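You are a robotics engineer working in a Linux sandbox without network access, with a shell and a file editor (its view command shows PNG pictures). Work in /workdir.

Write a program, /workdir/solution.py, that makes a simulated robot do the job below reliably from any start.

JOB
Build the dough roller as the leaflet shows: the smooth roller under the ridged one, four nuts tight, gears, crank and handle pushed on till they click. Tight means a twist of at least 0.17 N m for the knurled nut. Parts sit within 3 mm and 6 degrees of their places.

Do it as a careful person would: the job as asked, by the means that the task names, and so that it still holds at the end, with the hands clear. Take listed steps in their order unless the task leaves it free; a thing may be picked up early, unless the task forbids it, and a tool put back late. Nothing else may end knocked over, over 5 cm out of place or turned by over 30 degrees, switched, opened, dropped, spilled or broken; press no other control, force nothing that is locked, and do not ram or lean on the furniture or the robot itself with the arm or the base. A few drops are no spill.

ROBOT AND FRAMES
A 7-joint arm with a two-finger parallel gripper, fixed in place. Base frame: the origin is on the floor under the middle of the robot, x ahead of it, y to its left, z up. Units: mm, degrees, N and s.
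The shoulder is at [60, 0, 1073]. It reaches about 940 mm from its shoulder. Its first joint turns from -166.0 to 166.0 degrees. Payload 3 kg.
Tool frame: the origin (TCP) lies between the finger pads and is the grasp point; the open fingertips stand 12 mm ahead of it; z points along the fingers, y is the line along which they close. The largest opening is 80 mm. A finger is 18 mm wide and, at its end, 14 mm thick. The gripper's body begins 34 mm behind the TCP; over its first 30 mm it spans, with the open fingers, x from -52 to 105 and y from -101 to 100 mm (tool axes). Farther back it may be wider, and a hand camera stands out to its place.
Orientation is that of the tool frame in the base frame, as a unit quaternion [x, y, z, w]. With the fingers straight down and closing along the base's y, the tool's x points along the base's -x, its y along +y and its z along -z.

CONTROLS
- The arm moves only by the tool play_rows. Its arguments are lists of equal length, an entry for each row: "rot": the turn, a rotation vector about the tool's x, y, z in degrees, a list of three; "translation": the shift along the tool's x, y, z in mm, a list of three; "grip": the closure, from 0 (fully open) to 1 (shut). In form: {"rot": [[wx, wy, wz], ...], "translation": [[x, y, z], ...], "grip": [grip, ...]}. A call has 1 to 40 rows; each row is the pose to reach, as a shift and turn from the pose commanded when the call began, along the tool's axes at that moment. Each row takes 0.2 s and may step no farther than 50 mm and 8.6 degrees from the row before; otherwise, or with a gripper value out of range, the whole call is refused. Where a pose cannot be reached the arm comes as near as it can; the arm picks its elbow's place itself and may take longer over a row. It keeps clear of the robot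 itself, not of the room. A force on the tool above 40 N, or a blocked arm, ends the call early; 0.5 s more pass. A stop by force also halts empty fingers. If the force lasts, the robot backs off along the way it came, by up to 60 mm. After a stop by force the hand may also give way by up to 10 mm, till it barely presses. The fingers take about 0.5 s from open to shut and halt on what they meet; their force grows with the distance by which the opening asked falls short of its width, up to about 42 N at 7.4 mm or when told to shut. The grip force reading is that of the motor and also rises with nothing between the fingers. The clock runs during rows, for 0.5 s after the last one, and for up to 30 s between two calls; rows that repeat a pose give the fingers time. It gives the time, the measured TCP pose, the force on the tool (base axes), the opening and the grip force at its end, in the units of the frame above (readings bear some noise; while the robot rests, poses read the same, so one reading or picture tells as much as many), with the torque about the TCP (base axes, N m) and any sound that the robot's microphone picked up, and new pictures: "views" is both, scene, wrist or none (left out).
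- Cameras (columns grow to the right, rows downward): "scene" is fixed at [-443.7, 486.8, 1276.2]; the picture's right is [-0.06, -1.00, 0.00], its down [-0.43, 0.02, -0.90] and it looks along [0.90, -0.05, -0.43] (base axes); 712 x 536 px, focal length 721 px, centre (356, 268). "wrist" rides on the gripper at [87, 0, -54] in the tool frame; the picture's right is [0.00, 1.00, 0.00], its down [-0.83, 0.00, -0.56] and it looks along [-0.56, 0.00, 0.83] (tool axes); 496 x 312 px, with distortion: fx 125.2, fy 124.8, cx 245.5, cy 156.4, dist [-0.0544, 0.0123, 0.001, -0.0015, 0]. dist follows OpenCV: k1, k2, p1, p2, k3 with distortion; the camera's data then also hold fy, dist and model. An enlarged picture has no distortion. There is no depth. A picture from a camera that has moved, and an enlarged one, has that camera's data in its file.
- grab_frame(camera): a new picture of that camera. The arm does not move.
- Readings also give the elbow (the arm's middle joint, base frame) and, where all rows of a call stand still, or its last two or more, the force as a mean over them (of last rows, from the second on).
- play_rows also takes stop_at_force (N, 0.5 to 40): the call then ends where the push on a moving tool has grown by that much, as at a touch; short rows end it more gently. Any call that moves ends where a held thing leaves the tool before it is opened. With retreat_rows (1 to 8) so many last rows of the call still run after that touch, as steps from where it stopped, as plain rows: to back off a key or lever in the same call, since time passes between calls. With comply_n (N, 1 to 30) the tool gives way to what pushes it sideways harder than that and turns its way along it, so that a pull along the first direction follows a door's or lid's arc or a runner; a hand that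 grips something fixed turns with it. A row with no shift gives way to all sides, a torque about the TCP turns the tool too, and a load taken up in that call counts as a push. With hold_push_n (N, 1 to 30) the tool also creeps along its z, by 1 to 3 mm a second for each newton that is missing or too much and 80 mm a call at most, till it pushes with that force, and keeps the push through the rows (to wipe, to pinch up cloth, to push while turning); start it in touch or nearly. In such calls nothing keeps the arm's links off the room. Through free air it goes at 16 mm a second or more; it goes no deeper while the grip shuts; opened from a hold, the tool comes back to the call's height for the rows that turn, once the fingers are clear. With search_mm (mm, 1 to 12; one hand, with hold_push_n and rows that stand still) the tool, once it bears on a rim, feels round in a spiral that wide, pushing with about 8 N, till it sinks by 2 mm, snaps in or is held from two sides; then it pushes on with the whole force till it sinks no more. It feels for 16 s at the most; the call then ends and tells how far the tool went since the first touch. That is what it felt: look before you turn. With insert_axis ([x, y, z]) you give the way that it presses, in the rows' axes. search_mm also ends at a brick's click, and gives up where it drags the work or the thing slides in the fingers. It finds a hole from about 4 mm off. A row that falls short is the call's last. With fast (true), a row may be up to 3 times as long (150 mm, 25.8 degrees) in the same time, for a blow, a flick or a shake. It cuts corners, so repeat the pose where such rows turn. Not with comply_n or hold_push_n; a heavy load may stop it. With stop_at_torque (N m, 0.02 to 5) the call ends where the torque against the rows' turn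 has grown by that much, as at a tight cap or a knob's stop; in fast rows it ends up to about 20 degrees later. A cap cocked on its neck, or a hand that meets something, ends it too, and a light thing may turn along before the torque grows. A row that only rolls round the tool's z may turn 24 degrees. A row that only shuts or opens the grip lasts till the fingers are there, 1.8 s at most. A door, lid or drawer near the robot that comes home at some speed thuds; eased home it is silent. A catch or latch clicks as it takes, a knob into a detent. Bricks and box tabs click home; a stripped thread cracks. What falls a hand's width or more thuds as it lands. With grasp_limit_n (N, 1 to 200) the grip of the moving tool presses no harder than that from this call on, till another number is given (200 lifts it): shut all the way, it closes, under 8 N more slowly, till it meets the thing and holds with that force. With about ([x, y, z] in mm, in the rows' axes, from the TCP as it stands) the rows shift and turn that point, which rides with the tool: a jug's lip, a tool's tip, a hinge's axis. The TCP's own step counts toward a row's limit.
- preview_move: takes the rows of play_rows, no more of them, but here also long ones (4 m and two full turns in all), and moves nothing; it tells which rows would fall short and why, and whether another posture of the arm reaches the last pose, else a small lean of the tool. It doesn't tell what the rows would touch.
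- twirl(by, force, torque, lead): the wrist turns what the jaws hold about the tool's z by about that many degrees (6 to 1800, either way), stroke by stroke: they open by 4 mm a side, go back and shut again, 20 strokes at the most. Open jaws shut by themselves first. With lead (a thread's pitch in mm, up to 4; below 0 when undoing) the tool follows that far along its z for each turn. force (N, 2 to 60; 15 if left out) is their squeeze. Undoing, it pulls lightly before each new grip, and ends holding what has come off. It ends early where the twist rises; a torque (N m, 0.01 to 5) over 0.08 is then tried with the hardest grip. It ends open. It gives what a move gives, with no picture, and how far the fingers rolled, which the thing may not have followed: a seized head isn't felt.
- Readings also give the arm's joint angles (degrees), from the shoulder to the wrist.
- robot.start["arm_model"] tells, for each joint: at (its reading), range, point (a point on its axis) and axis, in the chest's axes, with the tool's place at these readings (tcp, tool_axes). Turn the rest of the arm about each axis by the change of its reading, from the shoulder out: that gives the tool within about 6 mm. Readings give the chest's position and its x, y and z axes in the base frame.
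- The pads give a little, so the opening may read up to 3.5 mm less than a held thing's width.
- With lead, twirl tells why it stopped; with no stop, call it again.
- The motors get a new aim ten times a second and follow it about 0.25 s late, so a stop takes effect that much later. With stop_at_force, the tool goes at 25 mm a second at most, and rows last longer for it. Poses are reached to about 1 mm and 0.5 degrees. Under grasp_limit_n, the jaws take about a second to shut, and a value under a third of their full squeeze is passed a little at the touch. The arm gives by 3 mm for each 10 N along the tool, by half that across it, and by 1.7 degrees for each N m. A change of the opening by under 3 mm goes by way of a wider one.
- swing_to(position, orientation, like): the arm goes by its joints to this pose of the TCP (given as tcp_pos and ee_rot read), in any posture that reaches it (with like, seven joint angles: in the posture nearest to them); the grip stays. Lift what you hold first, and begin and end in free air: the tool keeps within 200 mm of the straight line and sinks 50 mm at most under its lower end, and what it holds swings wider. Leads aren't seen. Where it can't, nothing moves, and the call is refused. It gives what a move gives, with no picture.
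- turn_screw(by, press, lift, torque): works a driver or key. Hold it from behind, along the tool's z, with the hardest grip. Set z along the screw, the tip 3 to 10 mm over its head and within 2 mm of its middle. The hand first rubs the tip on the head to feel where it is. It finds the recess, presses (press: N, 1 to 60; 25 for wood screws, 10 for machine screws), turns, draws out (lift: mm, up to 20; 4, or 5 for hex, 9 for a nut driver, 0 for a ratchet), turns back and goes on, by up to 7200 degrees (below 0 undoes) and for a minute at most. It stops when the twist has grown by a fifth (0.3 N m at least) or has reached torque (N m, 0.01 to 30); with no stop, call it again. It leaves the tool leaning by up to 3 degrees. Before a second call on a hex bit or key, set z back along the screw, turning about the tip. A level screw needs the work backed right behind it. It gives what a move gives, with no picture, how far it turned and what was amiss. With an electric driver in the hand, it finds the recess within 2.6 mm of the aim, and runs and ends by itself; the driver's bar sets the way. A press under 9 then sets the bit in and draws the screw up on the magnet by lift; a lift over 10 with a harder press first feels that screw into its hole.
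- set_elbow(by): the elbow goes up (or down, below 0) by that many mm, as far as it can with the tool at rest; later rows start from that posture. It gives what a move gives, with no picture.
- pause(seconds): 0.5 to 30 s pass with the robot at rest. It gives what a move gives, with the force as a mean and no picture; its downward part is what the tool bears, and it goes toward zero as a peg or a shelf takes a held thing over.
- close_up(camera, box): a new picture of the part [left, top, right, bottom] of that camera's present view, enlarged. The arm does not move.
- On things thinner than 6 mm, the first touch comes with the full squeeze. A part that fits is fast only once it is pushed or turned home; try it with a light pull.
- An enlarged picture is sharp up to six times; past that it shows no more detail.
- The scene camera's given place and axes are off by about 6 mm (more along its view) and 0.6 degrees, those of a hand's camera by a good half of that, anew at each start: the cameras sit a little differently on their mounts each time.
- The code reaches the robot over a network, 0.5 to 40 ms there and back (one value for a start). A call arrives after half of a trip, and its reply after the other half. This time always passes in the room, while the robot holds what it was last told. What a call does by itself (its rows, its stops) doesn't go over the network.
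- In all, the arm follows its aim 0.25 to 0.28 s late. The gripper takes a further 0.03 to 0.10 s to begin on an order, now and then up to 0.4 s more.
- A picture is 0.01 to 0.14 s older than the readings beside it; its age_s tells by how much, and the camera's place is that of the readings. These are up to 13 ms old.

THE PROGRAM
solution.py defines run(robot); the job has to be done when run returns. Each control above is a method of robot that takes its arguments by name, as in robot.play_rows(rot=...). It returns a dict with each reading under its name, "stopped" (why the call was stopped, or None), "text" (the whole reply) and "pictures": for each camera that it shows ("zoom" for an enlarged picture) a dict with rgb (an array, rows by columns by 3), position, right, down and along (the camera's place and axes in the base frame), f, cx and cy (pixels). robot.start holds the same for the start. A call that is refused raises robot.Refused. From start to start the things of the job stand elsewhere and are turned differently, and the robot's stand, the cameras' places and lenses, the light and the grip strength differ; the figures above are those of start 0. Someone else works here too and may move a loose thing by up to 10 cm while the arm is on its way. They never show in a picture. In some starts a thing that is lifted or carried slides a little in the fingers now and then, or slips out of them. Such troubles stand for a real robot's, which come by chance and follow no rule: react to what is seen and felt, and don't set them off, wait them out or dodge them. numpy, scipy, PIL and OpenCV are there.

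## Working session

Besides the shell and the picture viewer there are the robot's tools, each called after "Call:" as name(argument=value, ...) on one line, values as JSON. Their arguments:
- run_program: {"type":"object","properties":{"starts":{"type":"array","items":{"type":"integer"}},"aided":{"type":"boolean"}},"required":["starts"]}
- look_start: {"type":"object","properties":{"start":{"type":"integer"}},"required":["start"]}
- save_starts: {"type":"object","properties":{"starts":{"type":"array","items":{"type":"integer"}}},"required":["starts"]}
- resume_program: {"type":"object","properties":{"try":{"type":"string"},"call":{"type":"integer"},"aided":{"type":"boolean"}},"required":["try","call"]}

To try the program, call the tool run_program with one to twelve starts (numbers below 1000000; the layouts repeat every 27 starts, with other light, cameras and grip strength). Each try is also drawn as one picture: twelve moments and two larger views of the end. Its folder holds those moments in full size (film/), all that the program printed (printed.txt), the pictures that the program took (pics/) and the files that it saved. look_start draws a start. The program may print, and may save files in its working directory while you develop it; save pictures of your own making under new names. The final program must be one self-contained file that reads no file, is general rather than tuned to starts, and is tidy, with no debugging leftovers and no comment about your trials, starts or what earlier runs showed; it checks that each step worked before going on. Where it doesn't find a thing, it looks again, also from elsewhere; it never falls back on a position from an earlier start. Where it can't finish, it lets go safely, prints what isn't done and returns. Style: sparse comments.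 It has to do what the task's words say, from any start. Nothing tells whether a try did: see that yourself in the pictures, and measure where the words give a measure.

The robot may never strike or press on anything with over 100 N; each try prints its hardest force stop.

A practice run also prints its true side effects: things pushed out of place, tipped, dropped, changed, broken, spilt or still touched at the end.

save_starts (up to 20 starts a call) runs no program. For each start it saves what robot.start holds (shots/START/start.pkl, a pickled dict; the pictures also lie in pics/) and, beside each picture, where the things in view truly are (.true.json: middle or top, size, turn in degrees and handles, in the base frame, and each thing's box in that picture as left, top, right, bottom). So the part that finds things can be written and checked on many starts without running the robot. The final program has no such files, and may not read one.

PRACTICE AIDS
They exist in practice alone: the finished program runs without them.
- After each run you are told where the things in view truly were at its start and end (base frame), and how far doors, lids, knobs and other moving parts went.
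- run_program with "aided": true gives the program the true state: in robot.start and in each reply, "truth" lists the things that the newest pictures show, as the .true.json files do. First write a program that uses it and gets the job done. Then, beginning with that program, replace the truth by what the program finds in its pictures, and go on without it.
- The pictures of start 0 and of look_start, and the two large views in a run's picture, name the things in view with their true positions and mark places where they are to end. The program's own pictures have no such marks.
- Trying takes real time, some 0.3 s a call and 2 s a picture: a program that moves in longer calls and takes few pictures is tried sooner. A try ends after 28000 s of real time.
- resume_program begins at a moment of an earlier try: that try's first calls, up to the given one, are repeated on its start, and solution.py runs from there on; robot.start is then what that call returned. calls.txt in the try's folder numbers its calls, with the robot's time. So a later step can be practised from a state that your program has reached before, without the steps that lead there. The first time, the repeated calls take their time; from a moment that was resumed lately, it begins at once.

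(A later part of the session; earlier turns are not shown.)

```bash
cd /workdir/dev; cat src/f_arm.py src/g_survey.py
```

```text
# ---------------------------------------------------------------- arm

CAMERA = np.array([87.0, 0.0, -53.0])
SIGHT = unit([-0.56, 0.0, 0.83])
BODY = [((-20, -103, -128), (20, 103, -34)), ((-44, -44, -255), (44, 44, -100)), ((-32, -32, -100), (32, 32, -86)),
        ((-52, -17, -85), (-29, 17, -39)), ((69, -15, -82), (107, 15, -41)),
        ((28, -6, -100), (52, 6, -75)), ((50, -6, -90), (76, 6, -64))]


def hand_boxes(opening):
    """Low and high corners of the hand's boxes in the tool's frame; the first four are the fingers."""
    w = opening / 2
    fingers = [((-9, w, -8), (9, w + 14, 12)), ((-9, -w - 14, -8), (9, -w, 12)),
               ((-10.5, w + 1, -34), (10.5, w + 26, -8)), ((-10.5, -w - 26, -34), (10.5, -w - 1, -8))]
    return np.array(fingers + BODY, float)


def hand_shape(opening):
    s = Shape()
    for lo, hi in hand_boxes(opening)[:5]:
        s.box(lo, hi, edges=False)
    return s.done()


def spin_of(T):
    """The heading that the hand's camera would look along with the lean taken out."""
    x, z = T[..., :3, 0], T[..., :3, 2]
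    return heading((z - Z) * x[..., 2:] / (z[..., 2:] - 1) - x)


def tool_axes(spin, lean=(0, 0, 0)):
    return turn(lean) @ turn(Z, spin) @ DOWN


class Kinematics:
    """The arm's joints, in the frame that to_frame leads to from the robot's."""

    def __init__(self, start, to_frame):
        model = start['arm_model']
        chest = to_frame @ pose(start['chest position'], np.array(start['chest axes']).T)
        self.rest = np.array(model['at'], float)
        self.range = np.array(model['range'], float)
        self.range[3, 0] = 30.0
        self.points = apply(chest, model['point'])
        self.axes = unit(np.array(model['axis']) @ chest[:3, :3].T)
        self.tool = to_frame @ pose(start['tcp_pos'], Rotation.from_quat(start['ee_rot']).as_matrix())
        self.shoulder, self.ahead = self.points[0], heading(chest[:3, 0])

    def forward(self, q):
        R, t = np.tile(np.eye(3), (len(q), 1, 1)), np.zeros((len(q), 3))
        points, axes = [], []
        for j in range(7):
            points.append(R @ self.points[j] + t)
            axes.append(R @ self.axes[j])
            R = R @ Rotation.from_rotvec(np.radians(q[:, j] - self.rest[j])[:, None] * self.axes[j]).as_matrix()
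            t = points[-1] - R @ self.points[j]
        return R @ self.tool[:3, :3], R @ self.tool[:3, 3] + t, np.stack(points, 1), np.stack(axes, 1)

    def solve(self, poses):
        """Joint angles, room to the joints' ends (below 0: out of reach), and the joints' places."""
        poses = np.asarray(poses).reshape(-1, 4, 4)
        q = np.tile([0.0, 25, 0, 105, 0, 50, 0], (len(poses), 1))
        azimuth = heading(poses[:, :3, 3] - 150 * poses[:, :3, 2] - self.shoulder)
        q[:, 0] = wrap(azimuth - self.ahead)
        q[:, 6] = wrap(azimuth - spin_of(poses) + 45) - 45
        ease = np.array([1, 1, 0.6, 1, 1, 1, 1])
        for _ in range(20):
            R, p, points, axes = self.forward(q)
            miss = np.hstack([(poses[:, :3, 3] - p) / 300,
                              Rotation.from_matrix(poses[:, :3, :3] @ R.transpose(0, 2, 1)).as_rotvec()])
            J = np.concatenate([np.cross(axes, p[:, None] - points) / 300, axes], 2) * ease[:, None]
            step = np.degrees(J @ np.linalg.solve(J.transpose(0, 2, 1) @ J + 1e-3 * np.eye(6), miss[..., None]))[..., 0] * ease
            q = np.clip(q + step / np.maximum(1, np.abs(step).max(1, keepdims=True) / 20), *self.range.T)
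        room = np.minimum(q - self.range[:, 0], self.range[:, 1] - q).min(1)
        error = 300 * np.linalg.norm(miss, axis=1)
        return q, np.where(error < 1, room, -error), points


def between(A, B, count):
    turning = rotvec(B[:3, :3] @ A[:3, :3].T)
    return [pose(A[:3, 3] + k * (B[:3, 3] - A[:3, 3]), turn(turning * k) @ A[:3, :3])
            for k in (np.arange(count) + 1) / count]


def line(A, B, step=40.0):
    return between(A, B, int(max(norm(B[:3, 3] - A[:3, 3]) / step, norm(rotvec(inv(A) @ B)) / 8)) + 1)


class Arm:
    """The robot's arm and hand camera, with poses in a frame of choice."""

    def __init__(self, robot):
        self.robot = robot
        self.camera = View(robot.start['pictures']['wrist'])
        self.mount, self.cast = np.eye(4), None
        self.reply, self.heard = robot.start, ''
        self.to_frame = np.eye(4)
        self.rebase(np.eye(4))
        self.aim_opening(self.width)

    def rebase(self, T):
        self.to_frame = inv(T) @ self.to_frame
        self.kinematics = Kinematics(self.robot.start, self.to_frame)
        self.take(self.reply)

    def take(self, reply):
        self.reply = reply
        self.T = self.to_frame @ pose(reply['tcp_pos'], Rotation.from_quat(reply['ee_rot']).as_matrix())
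        self.width = reply['grip_width']
        self.force = self.to_frame[:3, :3] @ reply.get('mean force', reply['wrist_force'])
        self.q = np.array(reply['joint angles'], float)
        self.stopped = reply.get('stopped')
        self.text = reply.get('text', '').lower()
        self.heard += ''.join(row for row in self.text.splitlines() if row.startswith('heard'))
        return not self.stopped

    def play(self, poses, **options):
        """Runs through these tool poses and comes to rest; false if the robot stopped on the way."""
        while poses:
            back = inv(self.T)
            rows, poses = [back @ T for T in poses[:38]], poses[38:]
            rows += rows[-1:] * 2
            if not self.take(self.robot.play_rows(rot=[rotvec(D).tolist() for D in rows],
                                                  translation=[D[:3, 3].tolist() for D in rows],
                                                  grip=[self.closure] * len(rows), **options)):
                return False
            if poses:
                poses = line(self.T, poses[0], 45) + poses[1:]
        return True

    def move(self, T, step=40.0, **options):
        return self.play(line(self.T, T, step), **options)

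    def shift(self, d, step=40.0, **options):
        return self.move(shifted(self.T, d), step, **options)

    def off(self, T):
        return norm(T[:3, 3] - self.T[:3, 3]), norm(rotvec(inv(T) @ self.T))

    def push(self, direction, force, **options):
        """Bears on something with a steady force."""
        return self.play([self.T], hold_push_n=force, insert_axis=(direction @ self.T[:3, :3]).tolist(), **options)

    def aim_opening(self, opening):
        self.closure = float(np.clip(1 - opening / 80, 0, 1))

    def grip(self, opening, **options):
        self.aim_opening(opening)
        return self.play([self.T], **options)

    def clicked(self):
        return max(self.heard.rfind('snap'), self.heard.rfind('click')) > self.heard.rfind('pop')

    def reaches(self, T, room=3.0):
        return self.kinematics.solve(T)[1].min() > room

    def within_reach(self, T, room=6.0, most=400):
        inward = unit((self.kinematics.shoulder - T[:3, 3]) * [1, 1, 0])
        poses = [shifted(T, d * inward) for d in np.linspace(0, most, 17)]
        return poses[int(np.argmax(self.kinematics.solve(poses)[1] > room))]

    def over(self, T, height):
        return T if T[2, 3] >= height else self.within_reach(raised(T, height), 1.0, 64)

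    def travel(self, T, height):
        """Up to that height, round the shoulder, and down to T; false if it did not get there."""
        start, over = self.over(self.T, height), self.over(T, height)
        rising = line(self.T, start, 30) + [start] if start[2, 3] > self.T[2, 3] + 3 else []
        if not self.play(rising + self.arc(start, over)):
            return False
        like = self.kinematics.solve(over)[0][0]
        if self.off(over)[0] > 12 or self.off(over)[1] > 4:
            note('swing', self.off(over), self.q, like)  # dev
            if not self.swing(over, like):
                return False
        elif abs(self.q[2] - like[2]) > 30:
            self.take(self.robot.set_elbow(by=150))
            note('elbow', self.off(over), self.q, like)  # dev
        return T[2, 3] > height - 3 and self.off(T)[0] < 5 or self.play(line(self.T, over, 10) + line(over, T, 30))

    def swing(self, T, like):
        T = inv(self.to_frame) @ T
        try:
            return self.take(self.robot.swing_to(position=T[:3, 3].tolist(), like=like.tolist(),
                                                 orientation=Rotation.from_matrix(T[:3, :3]).as_quat().tolist()))
        except self.robot.Refused:
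            return False

    def arc(self, A, B):
        centre = self.kinematics.shoulder
        ends = []
        for T, near in ((A, -self.q[6]), (B, -self.kinematics.solve(B)[0][0, 6])):
            d = T[:3, 3] - centre
            azimuth = self.kinematics.ahead + wrap(heading(d) - self.kinematics.ahead)
            lean = turn(Z, -azimuth) @ rotvec(align(-Z, T[:3, 2]))
            ends.append(np.array([azimuth, norm(d[:2]), d[2], near + wrap(spin_of(T) - azimuth - near), *lean]))

        def at(k):
            s = ends[0] + k * (ends[1] - ends[0])
            about = turn(Z, s[0])
            return pose(centre + about @ [s[1], 0, s[2]], about @ tool_axes(s[3], s[4:]))

        probe = [at(k) for k in np.linspace(0, 1, 7)]
        need = max(max(norm(a[:3, 3] - b[:3, 3]) / 44, norm(rotvec(inv(a) @ b)) / 8) for a, b in zip(probe, probe[1:]))
        steps = np.ones(int(6 * need) + 1)
        if len(steps) > 1:
            steps = np.concatenate([[0.5], steps[1:], [0.5]])
        return [at(k) for k in np.cumsum(steps) / steps.sum()]

    def view(self, picture):
        view = View(picture, self.mount, [(hand_shape(self.width), self.T, 1.5)], self.cast, self.to_frame)
        view.hand = (self.T, self.width)  # dev
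        return view

    def wide_picture(self):
        return self.view(self.robot.grab_frame(camera='wrist')['pictures']['wrist'])

    def picture(self, points, zoom=6.0):
        """An enlarged picture of the hand's camera round these points."""
        q = (apply(inv(self.T), points) - CAMERA) @ np.column_stack([Y, np.cross(SIGHT, Y), SIGHT])
        xy = q[:, :2] / np.maximum(q[:, 2:], 20)
        r2 = np.minimum((xy ** 2).sum(1, keepdims=True), 4)
        camera = self.camera
        uv = xy * (1 + r2 * (camera.dist[0] + r2 * camera.dist[1])) * camera.focal + camera.centre
        size = np.array([camera.width, camera.height], float)
        uv = np.clip(uv, 0, size)
        half = size / 2 * np.clip((np.ptp(uv, axis=0) / size).max(), 1 / zoom, 0.95)
        middle = np.clip((uv.min(0) + uv.max(0)) / 2, half, size - half)
        reply = self.robot.close_up(camera='wrist', box=[*(middle - half).tolist(), *(middle + half).tolist()])
        return self.view(reply['pictures']['zoom'])
# ---------------------------------------------------------------- the base and the camera's mount


class Trouble(Exception):
    """A step that did not work."""


def look_pose(target, R, distance):
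    return pose(target - R @ (CAMERA + distance * SIGHT), R)


def around(shape, T, margin):
    return apply(T, shape.corners + margin * np.sign(shape.corners - shape.middle))


def locate_base(arm):
    arm.rebase(arm.to_frame)
    scene, shoulder = View(arm.robot.grab_frame(camera='scene')['pictures']['scene']), arm.kinematics.shoulder
    guesses = find_base([scene, arm.camera], shoulder)
    for attempt, azimuth in enumerate((0, 35, -35, 70, 15, -15, 50, -50)):
        if guesses:
            offset = guesses[0][1][:3, 3] - shoulder
            azimuth, radius = heading(offset) + 8 * (attempt % 3), np.clip(norm(offset[:2]) - 130 + 40 * (attempt % 3), 330, 650)
        else:
            radius = 420
        arm.travel(pose(shoulder + turn(Z, azimuth) @ [radius, 0, 0], tool_axes(azimuth)), shoulder[2])
        guesses = find_base([scene, arm.wide_picture()], shoulder)
        if guesses:
            T = guesses[0][1]
            view = arm.picture(around(BASE, T, 50))
            away = unit(T[:3, 3] - scene.eye)
            fit = max((fit_pose([view], BASE, shifted(T, d * away), (25, 25, 25, 0.5, 0.5, 5),
                                reaches=(20, 16, 12, 9, 6, 4, 3, 2, 1.2)) for d in (0, -25, 25, -50, 50)), key=lambda f: f.share)
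            note('base', guesses[0][0], fit.share, fit.spread, fit.T[:3, 3])  # dev
            if fit.share > 0.72:
                return fit.T
            guesses = guesses[attempt % 2:]
    raise Trouble('the base was not found')


def board_colour(views):
    points = np.array([(x, y, 0) for x in range(-200, 201, 10) for y in range(-120, 121, 10) if abs(x) > 110 or abs(y) > 85])
    rgb = np.vstack([v.rgb[uv[seen, 1], uv[seen, 0]] for v in views for uv, seen in [in_view(v, points)]]).astype(float)
    rgb = rgb[(rgb.max(1) < 245) & (rgb.max(1) > 50)]
    return np.median(rgb / rgb.mean(1, keepdims=True), axis=0)


def touch_plate(arm):
    """By how much the base's plate lies higher than the pictures say."""
    T = max((pose((0, 0, PLATE + 12), tool_axes(spin)) for spin in (0, 180)), key=lambda T: arm.kinematics.solve(T)[1][0])
    arm.aim_opening(0)
    arm.travel(shifted(T, 20 * Z), 200)
    arm.move(shifted(T, -6 * Z), 4, stop_at_force=3)
    arm.push(-Z, 4)
    error = arm.T[2, 3] - T[2, 3]
    note('touch', error, arm.force)  # dev
    felt = arm.force[2] > 1.5 and abs(error) < 5
    arm.aim_opening(80)
    arm.shift(10 * Z)
    return error if felt else 0.0


def calibrate(arm):
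    """Fits the camera's mount and the base together, from all round, and takes the kit's frame."""
    arm.rebase(locate_base(arm))
    views = []
    for spin, lean in ((0, 22), (90, 25), (90, -22), (250, 0), (180, 22)):
        T = look_pose((0, 0, 70), tool_axes(spin, lean * X), 340)
        if arm.reaches(T) and arm.travel(T, 230):
            views.append(arm.picture(around(BASE, np.eye(4), 15)))

    def adjust(loose, reaches):
        terms = [(v, BASE, lambda x, v=v: inv(v.given @ arm.mount @ twist(x[6:])) @ twist(x[:6])) for v in views]
        fit = best_fit(terms, loose, 20, 0.9, reaches=reaches)
        note('mount', fit.x, fit.share, fit.spread, len(views))  # dev
        if fit.share < 0.7:
            raise Trouble('the base could not be measured')
        arm.mount = arm.mount @ twist(fit.x[6:])
        rebase(twist(fit.x[:6]))

    def rebase(T):
        arm.rebase(T)
        for view in views:
            view.given = inv(T) @ view.given
            view.correct(arm.mount)

    adjust((7, 7, 7, 0.3, 0.3, 1.5, 4, 4, 6, 0.5, 0.5, 0.5), (12, 9, 6, 4, 3, 2, 1.2, 0.8, 0.6, 0.6))
    error = touch_plate(arm)
    arm.mount = arm.mount @ pose(-error * np.array([0, np.cross(SIGHT, Y)[2], SIGHT[2]]))
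    rebase(pose(error * Z))
    adjust((1, 1, 0.03, 0.03, 0.03, 0.3, 2, 2, 2, 0.3, 0.3, 0.3), (1.5, 1, 0.8, 0.6))
    note('frame', inv(arm.to_frame)[:3, 3], np.degrees(inv(arm.to_frame)[:2, 2]))  # dev
    for view in views:
        view.blockers = []
    arm.cast = board_colour(views)


def survey(arm, stations):
    """Enlarged pictures of the work surface from these (x, spin)."""
    views = []
    for x, spin in stations:
        if not arm.travel(arm.within_reach(pose((x, -20, 300), tool_axes(spin))), 300):
            continue
        for ahead, side in itertools.product((-100, 110), (-170, 170) if spin == 90 else (-70, 70)):
            cell = [(x, -10, 20) + turn(Z, spin) @ [ahead + 130 * a, side + 190 * b, 0] for a, b in SIGNS]
            if abs(np.mean(cell, 0)[0]) < 520:
                views.append(arm.picture(cell))
    return views
```

```bash
cd /workdir/dev; cat src/h_world.py
```

```text
# ---------------------------------------------------------------- what stands where


class Thing:
    def __init__(self, kind, T, built=False):
        self.kind, self.shape, self.built = kind, kind.shape, built
        self.failed, self.free = [], False
        self.put(T)

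    def put(self, T):
        """Takes a new pose; a round part's turn about its axis is set level."""
        axis = self.kind.axis
        if axis is not None:
            way = T[:3, :3] @ axis
            facing = turn(Z, heading(way)) if axis[0] else np.eye(3)
            T = pose(T[:3, 3], align(facing @ axis, way) @ facing)
        self.T = T

    @property
    def middle(self):
        return apply(self.T, self.shape.middle)

    @property
    def corners(self):
        return apply(self.T, self.shape.corners)


def floor_at(points, margin=2.0):
    on_board = ((points[..., :2] > BOARD[0] - margin) & (points[..., :2] < BOARD[1] + margin)).all(-1)
    return np.where(on_board, 0.0, TABLE)


def gaps(points, poses, lo, hi):
    """For each pose, the least distance from the points to boxes that ride with it."""
    least = np.full(len(poses), 99.0)
    lo, hi = (np.broadcast_to(a, (len(poses),) + a.shape[-2:]).astype(np.float32) for a in (lo, hi))
    middle, half = (lo + hi) / 2, (hi - lo) / 2
    for i in np.array_split(np.arange(len(poses)), len(poses) // 60 + 1) if len(poses) else ():
        corners = box_corners(poses[i], lo[i], hi[i]).reshape(-1, 3)
        near = points[((points > corners.min(0) - 30) & (points < corners.max(0) + 30)).all(1)]
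        if len(near):
            q = (poses[i, :3, :3].transpose(0, 2, 1) @ (near.T - poses[i, :3, 3:])).astype(np.float32)
            for b in range(lo.shape[1]):
                d = np.abs(q - middle[i, b, :, None]) - half[i, b, :, None]
                least[i] = np.minimum(least[i], np.maximum(np.maximum(d[:, 0], d[:, 1]), d[:, 2]).min(1))
    return np.minimum(least, 30)


def box_corners(poses, lo, hi):
    pick = np.array(list(itertools.product((False, True), repeat=3)))
    corners = np.where(pick, hi[..., None, :], lo[..., None, :]).reshape(len(poses), 8 * lo.shape[-2], 3)
    return corners @ poses[:, :3, :3].transpose(0, 2, 1) + poses[:, None, :3, 3]


def jaw_boxes(inner, outer):
    """The hand's boxes, with the fingers anywhere between two openings."""
    inner, outer = np.broadcast_arrays(np.atleast_1d(inner) / 2, np.atleast_1d(outer) / 2)
    lo, hi = (np.tile(corner, (len(inner), 1, 1)) for corner in hand_boxes(0).transpose(1, 0, 2))
    lo[:, [0, 2], 1] += inner[:, None]
    hi[:, [0, 2], 1] += outer[:, None]
    lo[:, [1, 3], 1] -= outer[:, None]
    hi[:, [1, 3], 1] -= inner[:, None]
    return lo, hi


class World:
    def __init__(self):
        self.base = np.eye(4)
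        self.things = []
        self.cradles = []
        self.unknown = []

    def bodies(self, *without):
        return ([(BASE, self.base)] * (BASE not in without) + [(EASEL, np.eye(4))] + [(kind.cradle, T) for kind, T in self.cradles]
                + [(t.shape, t.T) for t in self.things if t not in without])

    def points(self, *without):
        return np.vstack([apply(T, shape.skin) for shape, T in self.bodies(*without) + [(CLUTTER, T) for T in self.unknown]])

    def loose(self, kind=None):
        return [t for t in self.things if not t.built and kind in (None, t.kind)]

    def built(self, kind=None):
        return [t for t in self.things if t.built and kind in (None, t.kind)]

    def missing(self, kind):
        return kind.count - len(self.loose(kind)) - len(self.built(kind))

    def fixed(self):
        return [t for t in self.built() if t.kind not in (CRANK, HANDLE)]

    def work(self):
        """The base and the parts fixed on it, as one shape."""
        return joined([(BASE, np.eye(4))] + [(t.shape, inv(self.base) @ t.T) for t in self.fixed()])

    def move_base(self, T):
        D = T @ inv(self.base)
        self.base = T
        for thing in self.built():
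            thing.T = D @ thing.T

    def note_cradle(self, thing):
        kind, T = thing.kind, thing.T
        if kind.cradle and abs(T[2, 3] + kind.cradle.lo[2]) < 3.5 and abs(T[2, 0]) < 0.08:
            self.cradles = [(k, P) for k, P in self.cradles if k is not kind or norm(P[:3, 3] - T[:3, 3]) > 30]
            self.cradles.append((kind, pose((*T[:2, 3], -kind.cradle.lo[2]), turn(Z, heading(T[:3, 0])))))

    def clashes(self, kind, T):
        paint = apply(T, kind.paint)
        return any(shape.holds(apply(inv(P), paint), 1.0).mean() > 0.15 for shape, P in self.bodies() if shape is not kind.cradle)


def hand_room(points, poses, inner, outer):
    """The hand's least distance from the points and the work surface."""
    lo, hi = (np.broadcast_to(a, (len(poses),) + a.shape[1:]) for a in jaw_boxes(inner, outer))
    corners = box_corners(poses, lo, hi)
    room = (corners[..., 2] - floor_at(corners)).min(1) + 0.5
    for part in (slice(0, 4), slice(4, None)):
        i = np.flatnonzero(room > 0)
        room[i] = np.minimum(room[i], gaps(points, poses[i], lo[i, part], hi[i, part]))
    return room


def load_room(points, poses, shape):
    """The least distance of a carried shape at these poses from the points."""
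    return gaps(points, poses, np.array([h.min(0) for h in shape.hulls]), np.array([h.max(0) for h in shape.hulls]))


def arm_room(points, joints):
    """The least distance of the wrist and forearm from the points and the work surface."""
    centres = np.stack([joints[:, 5] + k * (joints[:, 3] - joints[:, 5]) for k in (0, 0.25, 0.5)], 1)
    high = points[points[:, 2] > 30][::3]
    return np.minimum(cKDTree(high).query(centres)[0], centres[..., 2]).min(1) - 75


def at_rest(kind, T, eye):
    """The poses near T, along the line of sight, in which the part lies level on the board, the table or its cradle."""
    ups = [S[:3, :3] @ up for up, _, _ in kind.rests for S in kind.symmetry] + kind.lies
    if kind.axis is not None:
        level = T[2, :3] - (T[2, :3] @ kind.axis) * kind.axis
        ups = [kind.axis, -kind.axis] + ([unit(level)] if norm(level) > 0.5 else [])
    ups = np.unique(np.round(ups, 6) + 0.0, axis=0)
    leans = np.array([angle(T[2, :3], up) for up in ups])
    sight, poses = T[:3, 3] - eye, []
    for up in ups[leans < min(leans.min() + 7, 40)]:
        R = align(T[:3, :3] @ up, Z) @ T[:3, :3]
        drop = -(kind.shape.corners @ R[2]).min()
        heights = {drop + float(floor_at(T[:3, 3], margin)) for margin in (-10, 10)}
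        if kind.cradle and abs(up[0]) < 0.1 and (kind.axis is not None or up[2] > 0.999):
            heights.add(-kind.cradle.lo[2])
        poses += [pose(eye + sight * (z - eye[2]) / sight[2], R) for z in heights if abs(z - T[2, 3]) < 7 + 0.07 * norm(sight)]
    return [P for P in poses if clearance(kind, P, -4).min() > -4]


def clearance(kind, T, margin=0.0):
    skin = apply(T, kind.shape.skin)
    return skin[:, 2] - floor_at(skin, margin)


def refine(views, kind, T, reaches=(3, 2, 1.5, 1, 0.7), tries=0):
    """The best fit near T; lying level counts for more than leaning on the board's edge, and that for more than any other pose."""
    free = fit_pose(views, kind.shape, T, (5, 5, 4, 4, 4, 5), reaches=reaches, tries=tries)
    eye = min(views, key=lambda v: angle(v.T[:3, 2], free.T[:3, 3] - v.eye)).eye
    level = [fit_pose(views, kind.shape, P, (3, 3, 0.3, 0.2, 0.2, 5), reaches=reaches[-4:]) for P in at_rest(kind, free.T, eye)]
    on_edge = np.ptp(floor_at(apply(free.T, kind.shape.corners))) > 0
    doubt = (0.04 if on_edge else 0.14) + 0.02 * min(abs(clearance(kind, free.T).min()), 5)
    return max(level + [free], key=lambda f: f.share - doubt * (f is free) - 0.006 * min(abs(f.T[2, 3] - T[2, 3]), 6))


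def evidence(views, shape, T, rival):
    """Edges found less edges missed, among those that the rival pose would not have."""
    total = 0.0
    others = cKDTree(apply(rival, shape.rows[:, :3]))
    for view in views:
        M = view.to_camera @ T
        points, uv, normals, weights = seen_edges(view, shape, M)
        own = (others.query(apply(T, points))[0] > 2.2) & (cKDTree(shape.rows[:, :3]).query(points)[0] < 0.01) if len(points) else []
        if np.any(own):
            scale = view.focal[0] / norm(M[:3, 3])
            offset, contrast = view.find_edges(uv[own], normals[own], max(1.5, 0.8 * scale))
            hit = np.clip((contrast - 1) / 5, 0, 1) * (np.abs(offset) < max(1.2, 0.7 * scale))
            total += min(1.0, scale / 2) * (weights[own] * (hit - 0.4)).sum()
    return total


def right_way_round(views, kind, T, trust=0.0):
    for twin in kind.twins:
        rival = T @ twin
        lead = evidence(views, kind.shape, T, rival) - evidence(views, kind.shape, rival, T) + 0.7 * (T[2, 2] - rival[2, 2]) * (kind.axis is None)
        note('  twin', kind.name, lead, T[2, 2])  # dev
        if lead + trust < 0:
            T = rival
    return T


def agreement(views, kind, T):
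    return match(views, kind, T[None, :3, :3], T[None, :3, 3])[0]


def locate(views, kind, spots, rests, heights, world):
    """Poses of the missing parts of a kind, which clash with nothing known."""
    found = []
    for T in search(views, kind, spots, rests, heights):
        if not world.clashes(kind, T):
            fit = refine(views, kind, T, (3, 2, 1.5, 1))
            agreed = agreement(views, kind, fit.T)
            if fit.share > 0.45 and agreed > 0.22 and clearance(kind, fit.T, -8).min() > -4:
                found.append((fit.share + agreed, fit.T))
    chosen = []
    for merit, T in sorted(found, key=lambda f: -f[0]):
        paint = apply(T, kind.paint)
        if len(chosen) < world.missing(kind) and not any(kind.shape.holds(apply(inv(P), paint), 2.0).any() for P in chosen):
            note('  found', kind.name, merit, T[:3, 3], T[2, :3])  # dev
            chosen.append(right_way_round(views, kind, T))
    return chosen


def update(world, views, spots, heights=(0, -10), thorough=False):
    """Strikes out the loose parts that these views do not show where they were, and looks for the missing ones."""
    for thing in world.loose():
        paint = apply(thing.T, thing.kind.paint)
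        clear = [v for v in views if in_view(v, paint)[1].all() and
                 not any(shape.hides(apply(inv(T), v.eye), apply(inv(T), paint)).mean() > 0.3 for shape, T in world.bodies(thing))]
        if clear and agreement(clear, thing.kind, thing.T) < 0.1:
            note('  gone', thing.kind.name, thing.T[:3, 3], agreement(clear, thing.kind, thing.T))  # dev
            world.things.remove(thing)
    world.unknown = []
    for kind in KINDS:
        if world.missing(kind):
            for T in locate(views, kind, spots, kind.rests if thorough else kind.usual, heights, world):
                world.things.append(Thing(kind, T))
                if not thorough:
                    world.note_cradle(world.things[-1])
```

```bash
cd /workdir/dev; cat src/i_plan.py; cat harness.py
```

```text
# ---------------------------------------------------------------- planning grasps

STEEPEST = 62.0
LEAST_ROOM = 2.5


class Grasps:
    """Tool poses in a part's frame, with the width between the pads, the pinch's axis and a cost."""

    def __init__(self, poses, widths, costs):
        self.poses, self.widths, self.costs = np.array(poses), np.array(widths, float), np.array(costs, float)


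def grasps_of(kind):
    if not hasattr(kind, 'grasps'):
        pad = np.array(list(itertools.product(np.linspace(-8, 8, 7), [0], np.linspace(-7, 11, 7))))
        rows, known = [], set()
        for closing, width, *grid in kind.pinches:
            poses = []
            for degrees, sign, p in itertools.product(np.arange(0, 360, kind.step), (1, -1), itertools.product(*grid)):
                ahead = turn(closing, degrees) @ across(closing)[0]
                G = pose(p, np.column_stack([np.cross(sign * closing, ahead), sign * closing, ahead]))
                keys = [row.tobytes() for row in np.round(kind.symmetry @ G, 2) + 0.0]
                if keys[0] not in known:
                    known.update(keys)
                    poses.append(G)
            poses = np.array(poses)
            pads = [(pad + side * (width / 2 - 2.2) * Y) @ poses[:, :3, :3].transpose(0, 2, 1) + poses[:, None, :3, 3] for side in (-1, 1)]
            touch = np.minimum(*(kind.shape.holds(points).mean(1) for points in pads))
            touch /= touch.max()
            lo, hi = jaw_boxes(width, width)
            room = gaps(kind.shape.skin, poses, lo[:, 4:], hi[:, 4:])
            rows += [(G, width, 1.5 * (1 - t) ** 2 + 0.3 * (width > 70)) for G, t, r in zip(poses, touch, room) if t > 0.33 and r > 4]
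        kind.grasps = Grasps(*zip(*rows))
    return kind.grasps


class Seat:
    """Where a part is to go: its poses, the way it comes from, and the distance at which it begins to enter.

    short: the distances before its place at which it may be let go. suits picks out the grasps that can do it.
    """

    def __init__(self, poses, way, mouth, short=(0,), suits=lambda G: True):
        self.poses, self.way, self.mouth, self.short, self.suits = poses, way, mouth, short, suits
        self.run = mouth + 18

    def on(self, T):
        return Seat([T @ P for P in self.poses], T[:3, :3] @ self.way, self.mouth, self.short, self.suits)


class Choice:
    """A grasp G at the part's pose T, with the jaws' opening and the distance short of the place."""

    def __init__(self, cost, G, width, T, opening, short):
        self.cost, self.G, self.width, self.T, self.opening, self.short = cost, G, width, T, opening, short
        self.tool = T @ G

    def above(self, distance):
        return shifted(self.tool, distance * between_fingers(Z, self.tool))


class Plan:
    """A pick, and where the part then goes: to its seat, or down for a new grasp."""

    def __init__(self, cost, thing, pick, place, final):
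        self.cost, self.thing, self.pick, self.place, self.final = cost, thing, pick, place, final


def between_fingers(way, tools):
    """The direction nearest to this way that runs along the pads."""
    closing = tools[..., :3, 1]
    return unit(way - (closing @ way)[..., None] * closing)


def cheapest(options):
    return min((o for o in options if o), key=lambda o: o.cost, default=None)


class Planner:
    def __init__(self, arm, world):
        self.arm, self.world = arm, world

    def choices(self, thing, seat, grasps, wanted, plays, leeway=0.0):
        """For each wanted grasp, its cheapest clear and reachable use at the seat."""
        places = np.array([T @ S for T in seat.poses for S in thing.kind.symmetry])
        g, s = (a.ravel() for a in np.meshgrid(np.flatnonzero(wanted), np.arange(len(places))))
        tilt = np.degrees(np.arccos(np.clip(-(places[s, 2, :3] * grasps.poses[g, :3, 2]).sum(1), -1, 1)))
        g, s, tilt = (a[tilt < STEEPEST + 3 * leeway] for a in (g, s, tilt))
        if not len(g):
            return {}
        tools, widths, least = places[s] @ grasps.poses[g], grasps.widths[g], LEAST_ROOM - leeway
        lever = np.linalg.norm((places[s, :3, 3] - tools[:, :3, 3])[:, :2], axis=1)
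        base = (tilt / 45) ** 2 + thing.kind.heavy * (lever / 30) ** 2
        base += 0.1 * (3 - (tools[:, :3, :3] * self.arm.T[:3, :3]).sum((1, 2)))
        for T in thing.failed:
            base += 3 * (np.linalg.norm(tools[:, :3, 3] - T[:3, 3], axis=1) < 20) * ((tools[:, :3, :3] * T[:3, :3]).sum((1, 2)) > 2.8)
        points, ways = self.world.points(thing), between_fingers(seat.way, tools)

        def room_along(i, wide, distances, rises=(0,)):
            room = np.full(len(i), 99.0)
            for distance, rise in itertools.product(distances, rises):
                j = np.flatnonzero(room > least)
                if len(j):
                    poses = shifted(tools[i[j]], distance * ways[i[j]] + rise * Z)
                    room[j] = np.minimum(room[j], hand_room(points, poses, widths[i[j]], wide[j]))
            return room

        cost, opening, short = np.full(len(g), np.inf), np.zeros(len(g)), np.zeros(len(g))
        for gap, play in itertools.product(seat.short, plays):
            extra = gap / 6 + (plays[0] - play) / 12
            i = np.flatnonzero(base + extra < cost)
            wide = np.minimum(widths[i] + play, 80)
            room = room_along(i, wide, np.linspace(gap, max(gap, seat.run), int(max(0, seat.run - gap) / 25) + 2))
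            trial = np.where(room > least, base[i] + extra + (np.maximum(8 - room, 0) / 4) ** 2, np.inf)
            better = trial < cost[i]
            cost[i[better]], opening[i[better]], short[i[better]] = trial[better], wide[better], gap
        i = np.flatnonzero(np.isfinite(cost))
        rises = np.arange(30, ROD_TOP + 30 - places[0, 2, 3] - seat.run * seat.way[2], 30)
        cost[i[room_along(i, opening[i], [seat.run], rises) <= least]] = np.inf
        for d in (0, 1):
            i = np.flatnonzero(np.isfinite(cost))
            if len(i):
                _, slack, joints = self.arm.kinematics.solve(shifted(tools[i], np.outer(np.maximum(short[i], d * seat.run), seat.way)))
                fine = (slack > 2 - leeway) & (arm_room(points, joints) > -5 * leeway)
                cost[i] += np.where(fine, (np.maximum(16 - slack, 0) / 14) ** 2, np.inf)
        best = {}
        for i in np.argsort(cost):
            if np.isfinite(cost[i]) and g[i] not in best:
                best[g[i]] = Choice(cost[i], grasps.poses[g[i]], widths[i], places[s[i]], opening[i], short[i])
        return best

    def picks(self, thing, T, indices):
        grasps = grasps_of(thing.kind)
        return self.choices(thing, Seat([T], Z, 27), grasps, np.isin(np.arange(len(grasps.poses)), list(indices)), (15, 7))

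    def fits(self, thing, seat):
        grasps = grasps_of(thing.kind)
        return self.choices(thing, seat, grasps, [seat.suits(G) for G in grasps.poses], (6,))

    def as_held(self, thing, seat, G, width):
        return self.choices(thing, seat, Grasps([G], [width], [0]), [seat.suits(G)], (6,), 2.0).get(0)

    def direct(self, thing, fits):
        """The cheapest pick from which the part can go straight to its seat."""
        costs = grasps_of(thing.kind).costs
        return cheapest(Plan(pick.cost + fits[g].cost + costs[g], thing, pick, fits[g], True)
                        for g, pick in self.picks(thing, thing.T, fits).items())

    def free_spots(self, thing, away, count=3):
        spots = np.array([(x, y, 0.0) for x in range(-390, 400, 20) for y in range(-160, 200, 20)])
        points = self.world.points(None if away else thing)
        room = cKDTree(points[points[:, 2] > 2, :2]).query(spots[:, :2])[0] - thing.shape.radius
        room = np.minimum(room, 30 + np.minimum(spots[:, :2] - BOARD[0], BOARD[1] - spots[:, :2]).min(1) - thing.shape.radius)
        distance = np.linalg.norm((spots - self.arm.kinematics.shoulder)[:, :2], axis=1)
        merit = np.minimum(room, 70) - np.maximum(np.abs(distance - 560) - 80, 0) / 2 - np.linalg.norm(spots - thing.T[:3, 3], axis=1) / 30
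        chosen = []
        for i in np.argsort(-merit):
            if len(chosen) < count and room[i] > 4 and all(norm(spots[i] - p) > 70 for p in chosen):
                chosen.append(spots[i])
        return chosen

    def resting_places(self, thing, away=False, held=False):
        """Poses in which the part can be set down, grouped by the way up: in an empty cradle, and on each firm face."""
        kind = thing.kind
        cradles = [T for k, T in self.world.cradles if k is kind and
                   all(norm(t.T[:3, 3] - T[:3, 3]) > (30 if away or t is not thing else -1 if held else 5) for t in self.world.loose())]
        ups = kind.lies or [up for up, _, _ in kind.rests if steady(kind, align(up, Z)) or kind.cradle and not cradles]
        groups, spots = [cradles] if cradles else [], self.free_spots(thing, away)
        for R in (align(up, Z) for up in ups if spots):
            F = pose((0, 0, -(kind.shape.corners @ R[2]).min()), R)
            groups.append([pose(spot, turn(Z, yaw)) @ F for spot in spots for yaw in range(0, 360, 45)])
        return groups

    def staged(self, thing, fits=None, away=False):
        """A pick and a place to set the part down, from which it is fewer regrasps from its seat."""
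        kind, grasps = thing.kind, grasps_of(thing.kind)
        groups, usable = self.resting_places(thing, away), []
        for group in groups:
            tools = (group[0] @ kind.symmetry)[:, None] @ grasps.poses
            fine = -tools[..., 2, 2] > np.cos(np.radians(STEEPEST))
            widths = np.broadcast_to(grasps.widths, fine.shape)[fine]
            fine[fine] = hand_room(np.zeros((0, 3)), tools[fine], widths, widths + 7) > LEAST_ROOM
            usable.append(fine.any(0))
        picks = self.picks(thing, thing.T, np.flatnonzero(np.any(usable, axis=0))) if groups else {}
        onward = grasps.costs + [0 if fits is None else fits[g].cost if g in fits else np.inf for g in range(len(grasps.costs))]
        best = None
        for regrasps in range(1, 4):
            fresh = [i for i, u in enumerate(usable) if np.isfinite(onward[u]).any()]
            for i in fresh:
                first = sorted((g for g in picks if usable[i][g]), key=lambda g: picks[g].cost + grasps.costs[g])[:40]
                then = [g for g in np.argsort(onward) if usable[i][g] and np.isfinite(onward[g])][:30]
                for T in groups[i] if first else ():
                    plan = cheapest(Plan(picks[g].cost + down.cost + grasps.costs[g] + 2 * regrasps, thing, picks[g], down, False)
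                                    for g, down in self.picks(thing, T, first).items())
                    if plan and (not best or plan.cost < best.cost):
                        plan.cost += min((up.cost + onward[g] for g, up in self.picks(thing, T, then).items()), default=np.inf)
                        best = cheapest([best, plan]) if np.isfinite(plan.cost) else best
            if best or not fresh:
                break
            onward = np.where(np.any([usable[i] for i in fresh], axis=0), np.minimum(onward, grasps.costs + 2), onward)
        return best

    def making_room(self, thing, fits):
        """Sets aside a neighbour that keeps the fingers from this part."""
        near = [t for t in self.world.loose() if t is not thing and norm(t.middle - thing.middle) < 230]
        for other in sorted(near, key=lambda t: cKDTree(t.corners).query(apply(thing.T, thing.shape.skin))[0].min()):
            self.world.things.remove(other)
            helps = self.direct(thing, fits) or self.staged(thing, fits)
            self.world.things.append(other)
            plan = helps and self.staged(other, away=True)
            if plan:
                return plan

    def plan(self, things, fits):
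        return (cheapest(self.direct(t, fits) for t in things) or cheapest(self.staged(t, fits) for t in things)
                or cheapest(self.making_room(t, fits) for t in things))

    def renewed(self, plan):
        """The same plan for the part's newly measured pose, if it still holds."""
        thing, old = plan.thing, plan.pick
        pick = self.choices(thing, Seat([thing.T], Z, 27), Grasps([old.G], [old.width], [0]), [True], (15, 7)).get(0)
        if pick and pick.cost < old.cost + 1 and norm(rotvec(inv(pick.tool) @ old.tool)) < 20:
            return Plan(plan.cost, thing, pick, plan.place, plan.final)

    def hemmed_in(self, steps):
        """The loose parts that the growing roller would put out of the fingers' reach."""
        world, later = self.world, World()
        later.base, later.things, later.cradles = world.base, world.built(), world.cradles
        planner = Planner(self.arm, later)
        for i, (kind, step) in enumerate(steps):
            seat = step.on(later.built(CRANK)[0].T if kind is HANDLE else world.base)
            for thing in world.loose(kind) if i and all(k is not kind for k, _ in steps[i + 1:]) else ():
                if not thing.free and norm((thing.middle - world.base[:3, 3])[:2]) < 260:
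                    fits = planner.fits(thing, seat)
                    plan = planner.direct(thing, fits)
                    thing.free = bool(plan) and plan.pick.cost < 4
                    if not thing.free:
                        yield thing, fits
            later.things.append(Thing(kind, seat.poses[0], True))

    def down_as_held(self, thing, G, width):
        return cheapest(self.as_held(thing, Seat(group, Z, 27), G, width) for group in self.resting_places(thing, held=True))

    def down_anyhow(self, thing, G, width):
        """A free spot where the part is let go as it hangs under an upright hand."""
        for spot in self.free_spots(thing, False):
            T = pose(spot, tool_axes(heading(spot - self.arm.kinematics.shoulder))) @ inv(G)
            lowest = min(apply(T, thing.shape.corners)[:, 2].min(), -14.0)
            return Choice(0.0, G, width, shifted(T, -lowest * Z), min(width + 15, 80), 0)
        raise Trouble('there is no place to set the %s down' % thing.kind.name)


def steady(kind, R):
    """Whether the part stands firm when turned so."""
    corners = kind.shape.corners @ R.T
    foot = corners[corners[:, 2] < corners[:, 2].min() + 0.5, :2].astype(np.float32)
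    return len(foot) > 2 and cv2.pointPolygonTest(cv2.convexHull(foot), tuple((R @ kind.shape.middle)[:2]), True) > 7


def leaflet():
    """The steps in order, with their seats on the base; the handle's seat is on the crank."""
    def on_rods(x, height, top):
        mouth = ROD_TOP - top + height
        return Seat([pose((x, 0, top - height / 2))], Z, mouth, sorted({0, *range(10, int(mouth - height - 15), 10)}))

    def axial(G):
        return abs(G[2, 2]) > 0.997 and norm(G[:2, 3]) < 1.6 and -10.5 < G[2, 3] * G[2, 2] < -5.5

    steps = [(RAMP, Seat([pose((0, RAMP_Y, PLATE + 25))], Z, PEG_TOP - PLATE)), (FEED, Seat([pose((0, FEED_Y, PLATE + 38))], Z, PEG_TOP - PLATE))]
    steps += [(TALL, on_rods(x, 55, LOWER)) for x in (-ROD_X, ROD_X)]
    steps += [(SMOOTH, Seat([pose((0, 0, LOWER))], Z, 40, range(24, 40, 2)))]
    steps += [(MIDDLE, on_rods(x, 42, UPPER)) for x in (-ROD_X, ROD_X)]
    steps += [(RIDGED, Seat([pose((0, 0, UPPER))], Z, 10))]
    steps += [(CAP, on_rods(x, 24, CAP_TOP)) for x in (-ROD_X, ROD_X)]
    steps += [(GUARD, Seat([pose((0, 0, CAP_TOP))], Z, ROD_TOP - CAP_TOP))]
    steps += [(NUT, Seat([pose((a * ROD_X, b * ROD_Y, GUARD_TOP + 7))], Z, ROD_TOP - GUARD_TOP, suits=axial)) for a, b in SIGNS]
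    steps += [(GEAR, Seat([pose((COLLAR + 6, 0, z))], X, mouth)) for z, mouth in ((LOWER, 31.5), (UPPER, 13.5))]
    steps += [(CRANK, Seat([pose((COLLAR + 12, 0, LOWER)) @ S for S in spins(X, 15)], X, 19.5, suits=lambda G: abs(G[1, 1]) > 0.9))]
    return steps + [(HANDLE, Seat([pose((17 + 22.5, -THROW, 0))], X, 28))]
# ---- development harness (not part of the final program)
import pickle, time, traceback, os
np.set_printoptions(precision=2, suppress=True, linewidth=200)
_state = {'time': 0.0, 'calls': 0, 'pics': 0, 'truth': {}, 't0': time.time()}


def _fmt(a):
    if isinstance(a, (float, np.floating)):
        return '%.2f' % a
    if isinstance(a, (tuple, list)):
        return '(' + ' '.join(map(_fmt, a)) + ')'
    return str(a)


def note(*a):
    with open('log.txt', 'a') as f:
        f.write('[%d %.0f %.0f] ' % (_state['calls'], _state['time'], time.time() - _state['t0']) + ' '.join(map(_fmt, a)) + '\n')


def keep(name, thing):
    with open(name + '.pkl', 'wb') as f:
        pickle.dump(_plain(thing), f)


def _plain(t):
    if isinstance(t, View):
        return {'view': {k: v for k, v in t.__dict__.items() if k in ('rgb', 'height', 'width', 'given', 'focal', 'centre', 'dist', 'T', 'eye', 'to_camera', 'hand', 'cast')}}
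    if isinstance(t, (list, tuple)):
        return [_plain(a) for a in t]
    if isinstance(t, dict):
        return {k: _plain(v) for k, v in t.items()}
    return t


class Recorder:
    def __init__(self, robot):
        self._robot = robot
        self.start, self.Refused = robot.start, robot.Refused
        _state['start_truth'] = robot.start.get('truth')

    def __getattr__(self, name):
        def call(**kw):
            r = getattr(self._robot, name)(**kw)
            _state['calls'] += 1
            _state['time'] = r.get('time_s', _state['time'])
            if r.get('truth'):
                _state['truth'] = r['truth']
            with open('texts.txt', 'a') as f:
                short = {k: (v if k not in ('rot', 'translation', 'grip') else (len(v), np.round(v[-1], 2).tolist())) for k, v in kw.items()}
                f.write('#%d %s %s\n%s\n' % (_state['calls'], name, short, r.get('text', '')[:900] if name not in ('close_up', 'grab_frame') else ''))
            return r
        return call


DEV = {'variant': 0, 'skip': ()}


def dev_steps(steps):
    return [s for i, s in enumerate(steps) if i not in DEV['skip']]


def tail(arm):
    keys = ('time_s', 'tcp_pos', 'ee_rot', 'wrist_force', 'moment', 'grip_', 'joint', 'elbow', 'chest', 'mean force', 'stops so')
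    return ' | '.join(l for l in arm.text.splitlines() if l and not l.startswith(keys))


def run(robot):
    try:
        configure(int(os.getcwd().split('start')[-1]))
        real_run(Recorder(robot))
    except Exception:
        note(traceback.format_exc())
        print(traceback.format_exc()[-300:])


def desc(c):
    t = c.tool
    return 'c%.1f tilt%.0f lean(%+.1f %+.1f) spin%.0f z%.0f op%.0f sh%.0f |' % (c.cost, angle(t[:3, 2], -Z), t[0, 2], t[1, 2], spin_of(t), t[2, 3], c.opening, c.short)


def show(view, shape, T, more=()):
    im = cv2.resize(np.ascontiguousarray(view.rgb[..., ::-1]), None, fx=2, fy=2, interpolation=cv2.INTER_CUBIC)
    for shape, T in [(shape, T), *more]:
        for u, v in (seen_edges(view, shape, view.to_camera @ T)[1] + .5) * 2 - .5:
            cv2.circle(im, (int(round(u * 8)), int(round(v * 8))), 12, (255, 0, 255), -1, cv2.LINE_AA, 3)
    cv2.imwrite('v%04d.jpg' % _state['calls'], im)
    keep('v%04d' % _state['calls'], dict(view=view, T=T, blockers=[(name_of(s), P, g) for s, P, g in view.blockers[1:]]))


def name_of(shape):
    names = {id(BASE): 'BASE', id(EASEL): 'EASEL', **{id(k.shape): k.name for k in KINDS}, **{id(k.cradle): k.name + '/c' for k in KINDS}}
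    return names[id(shape)]
```

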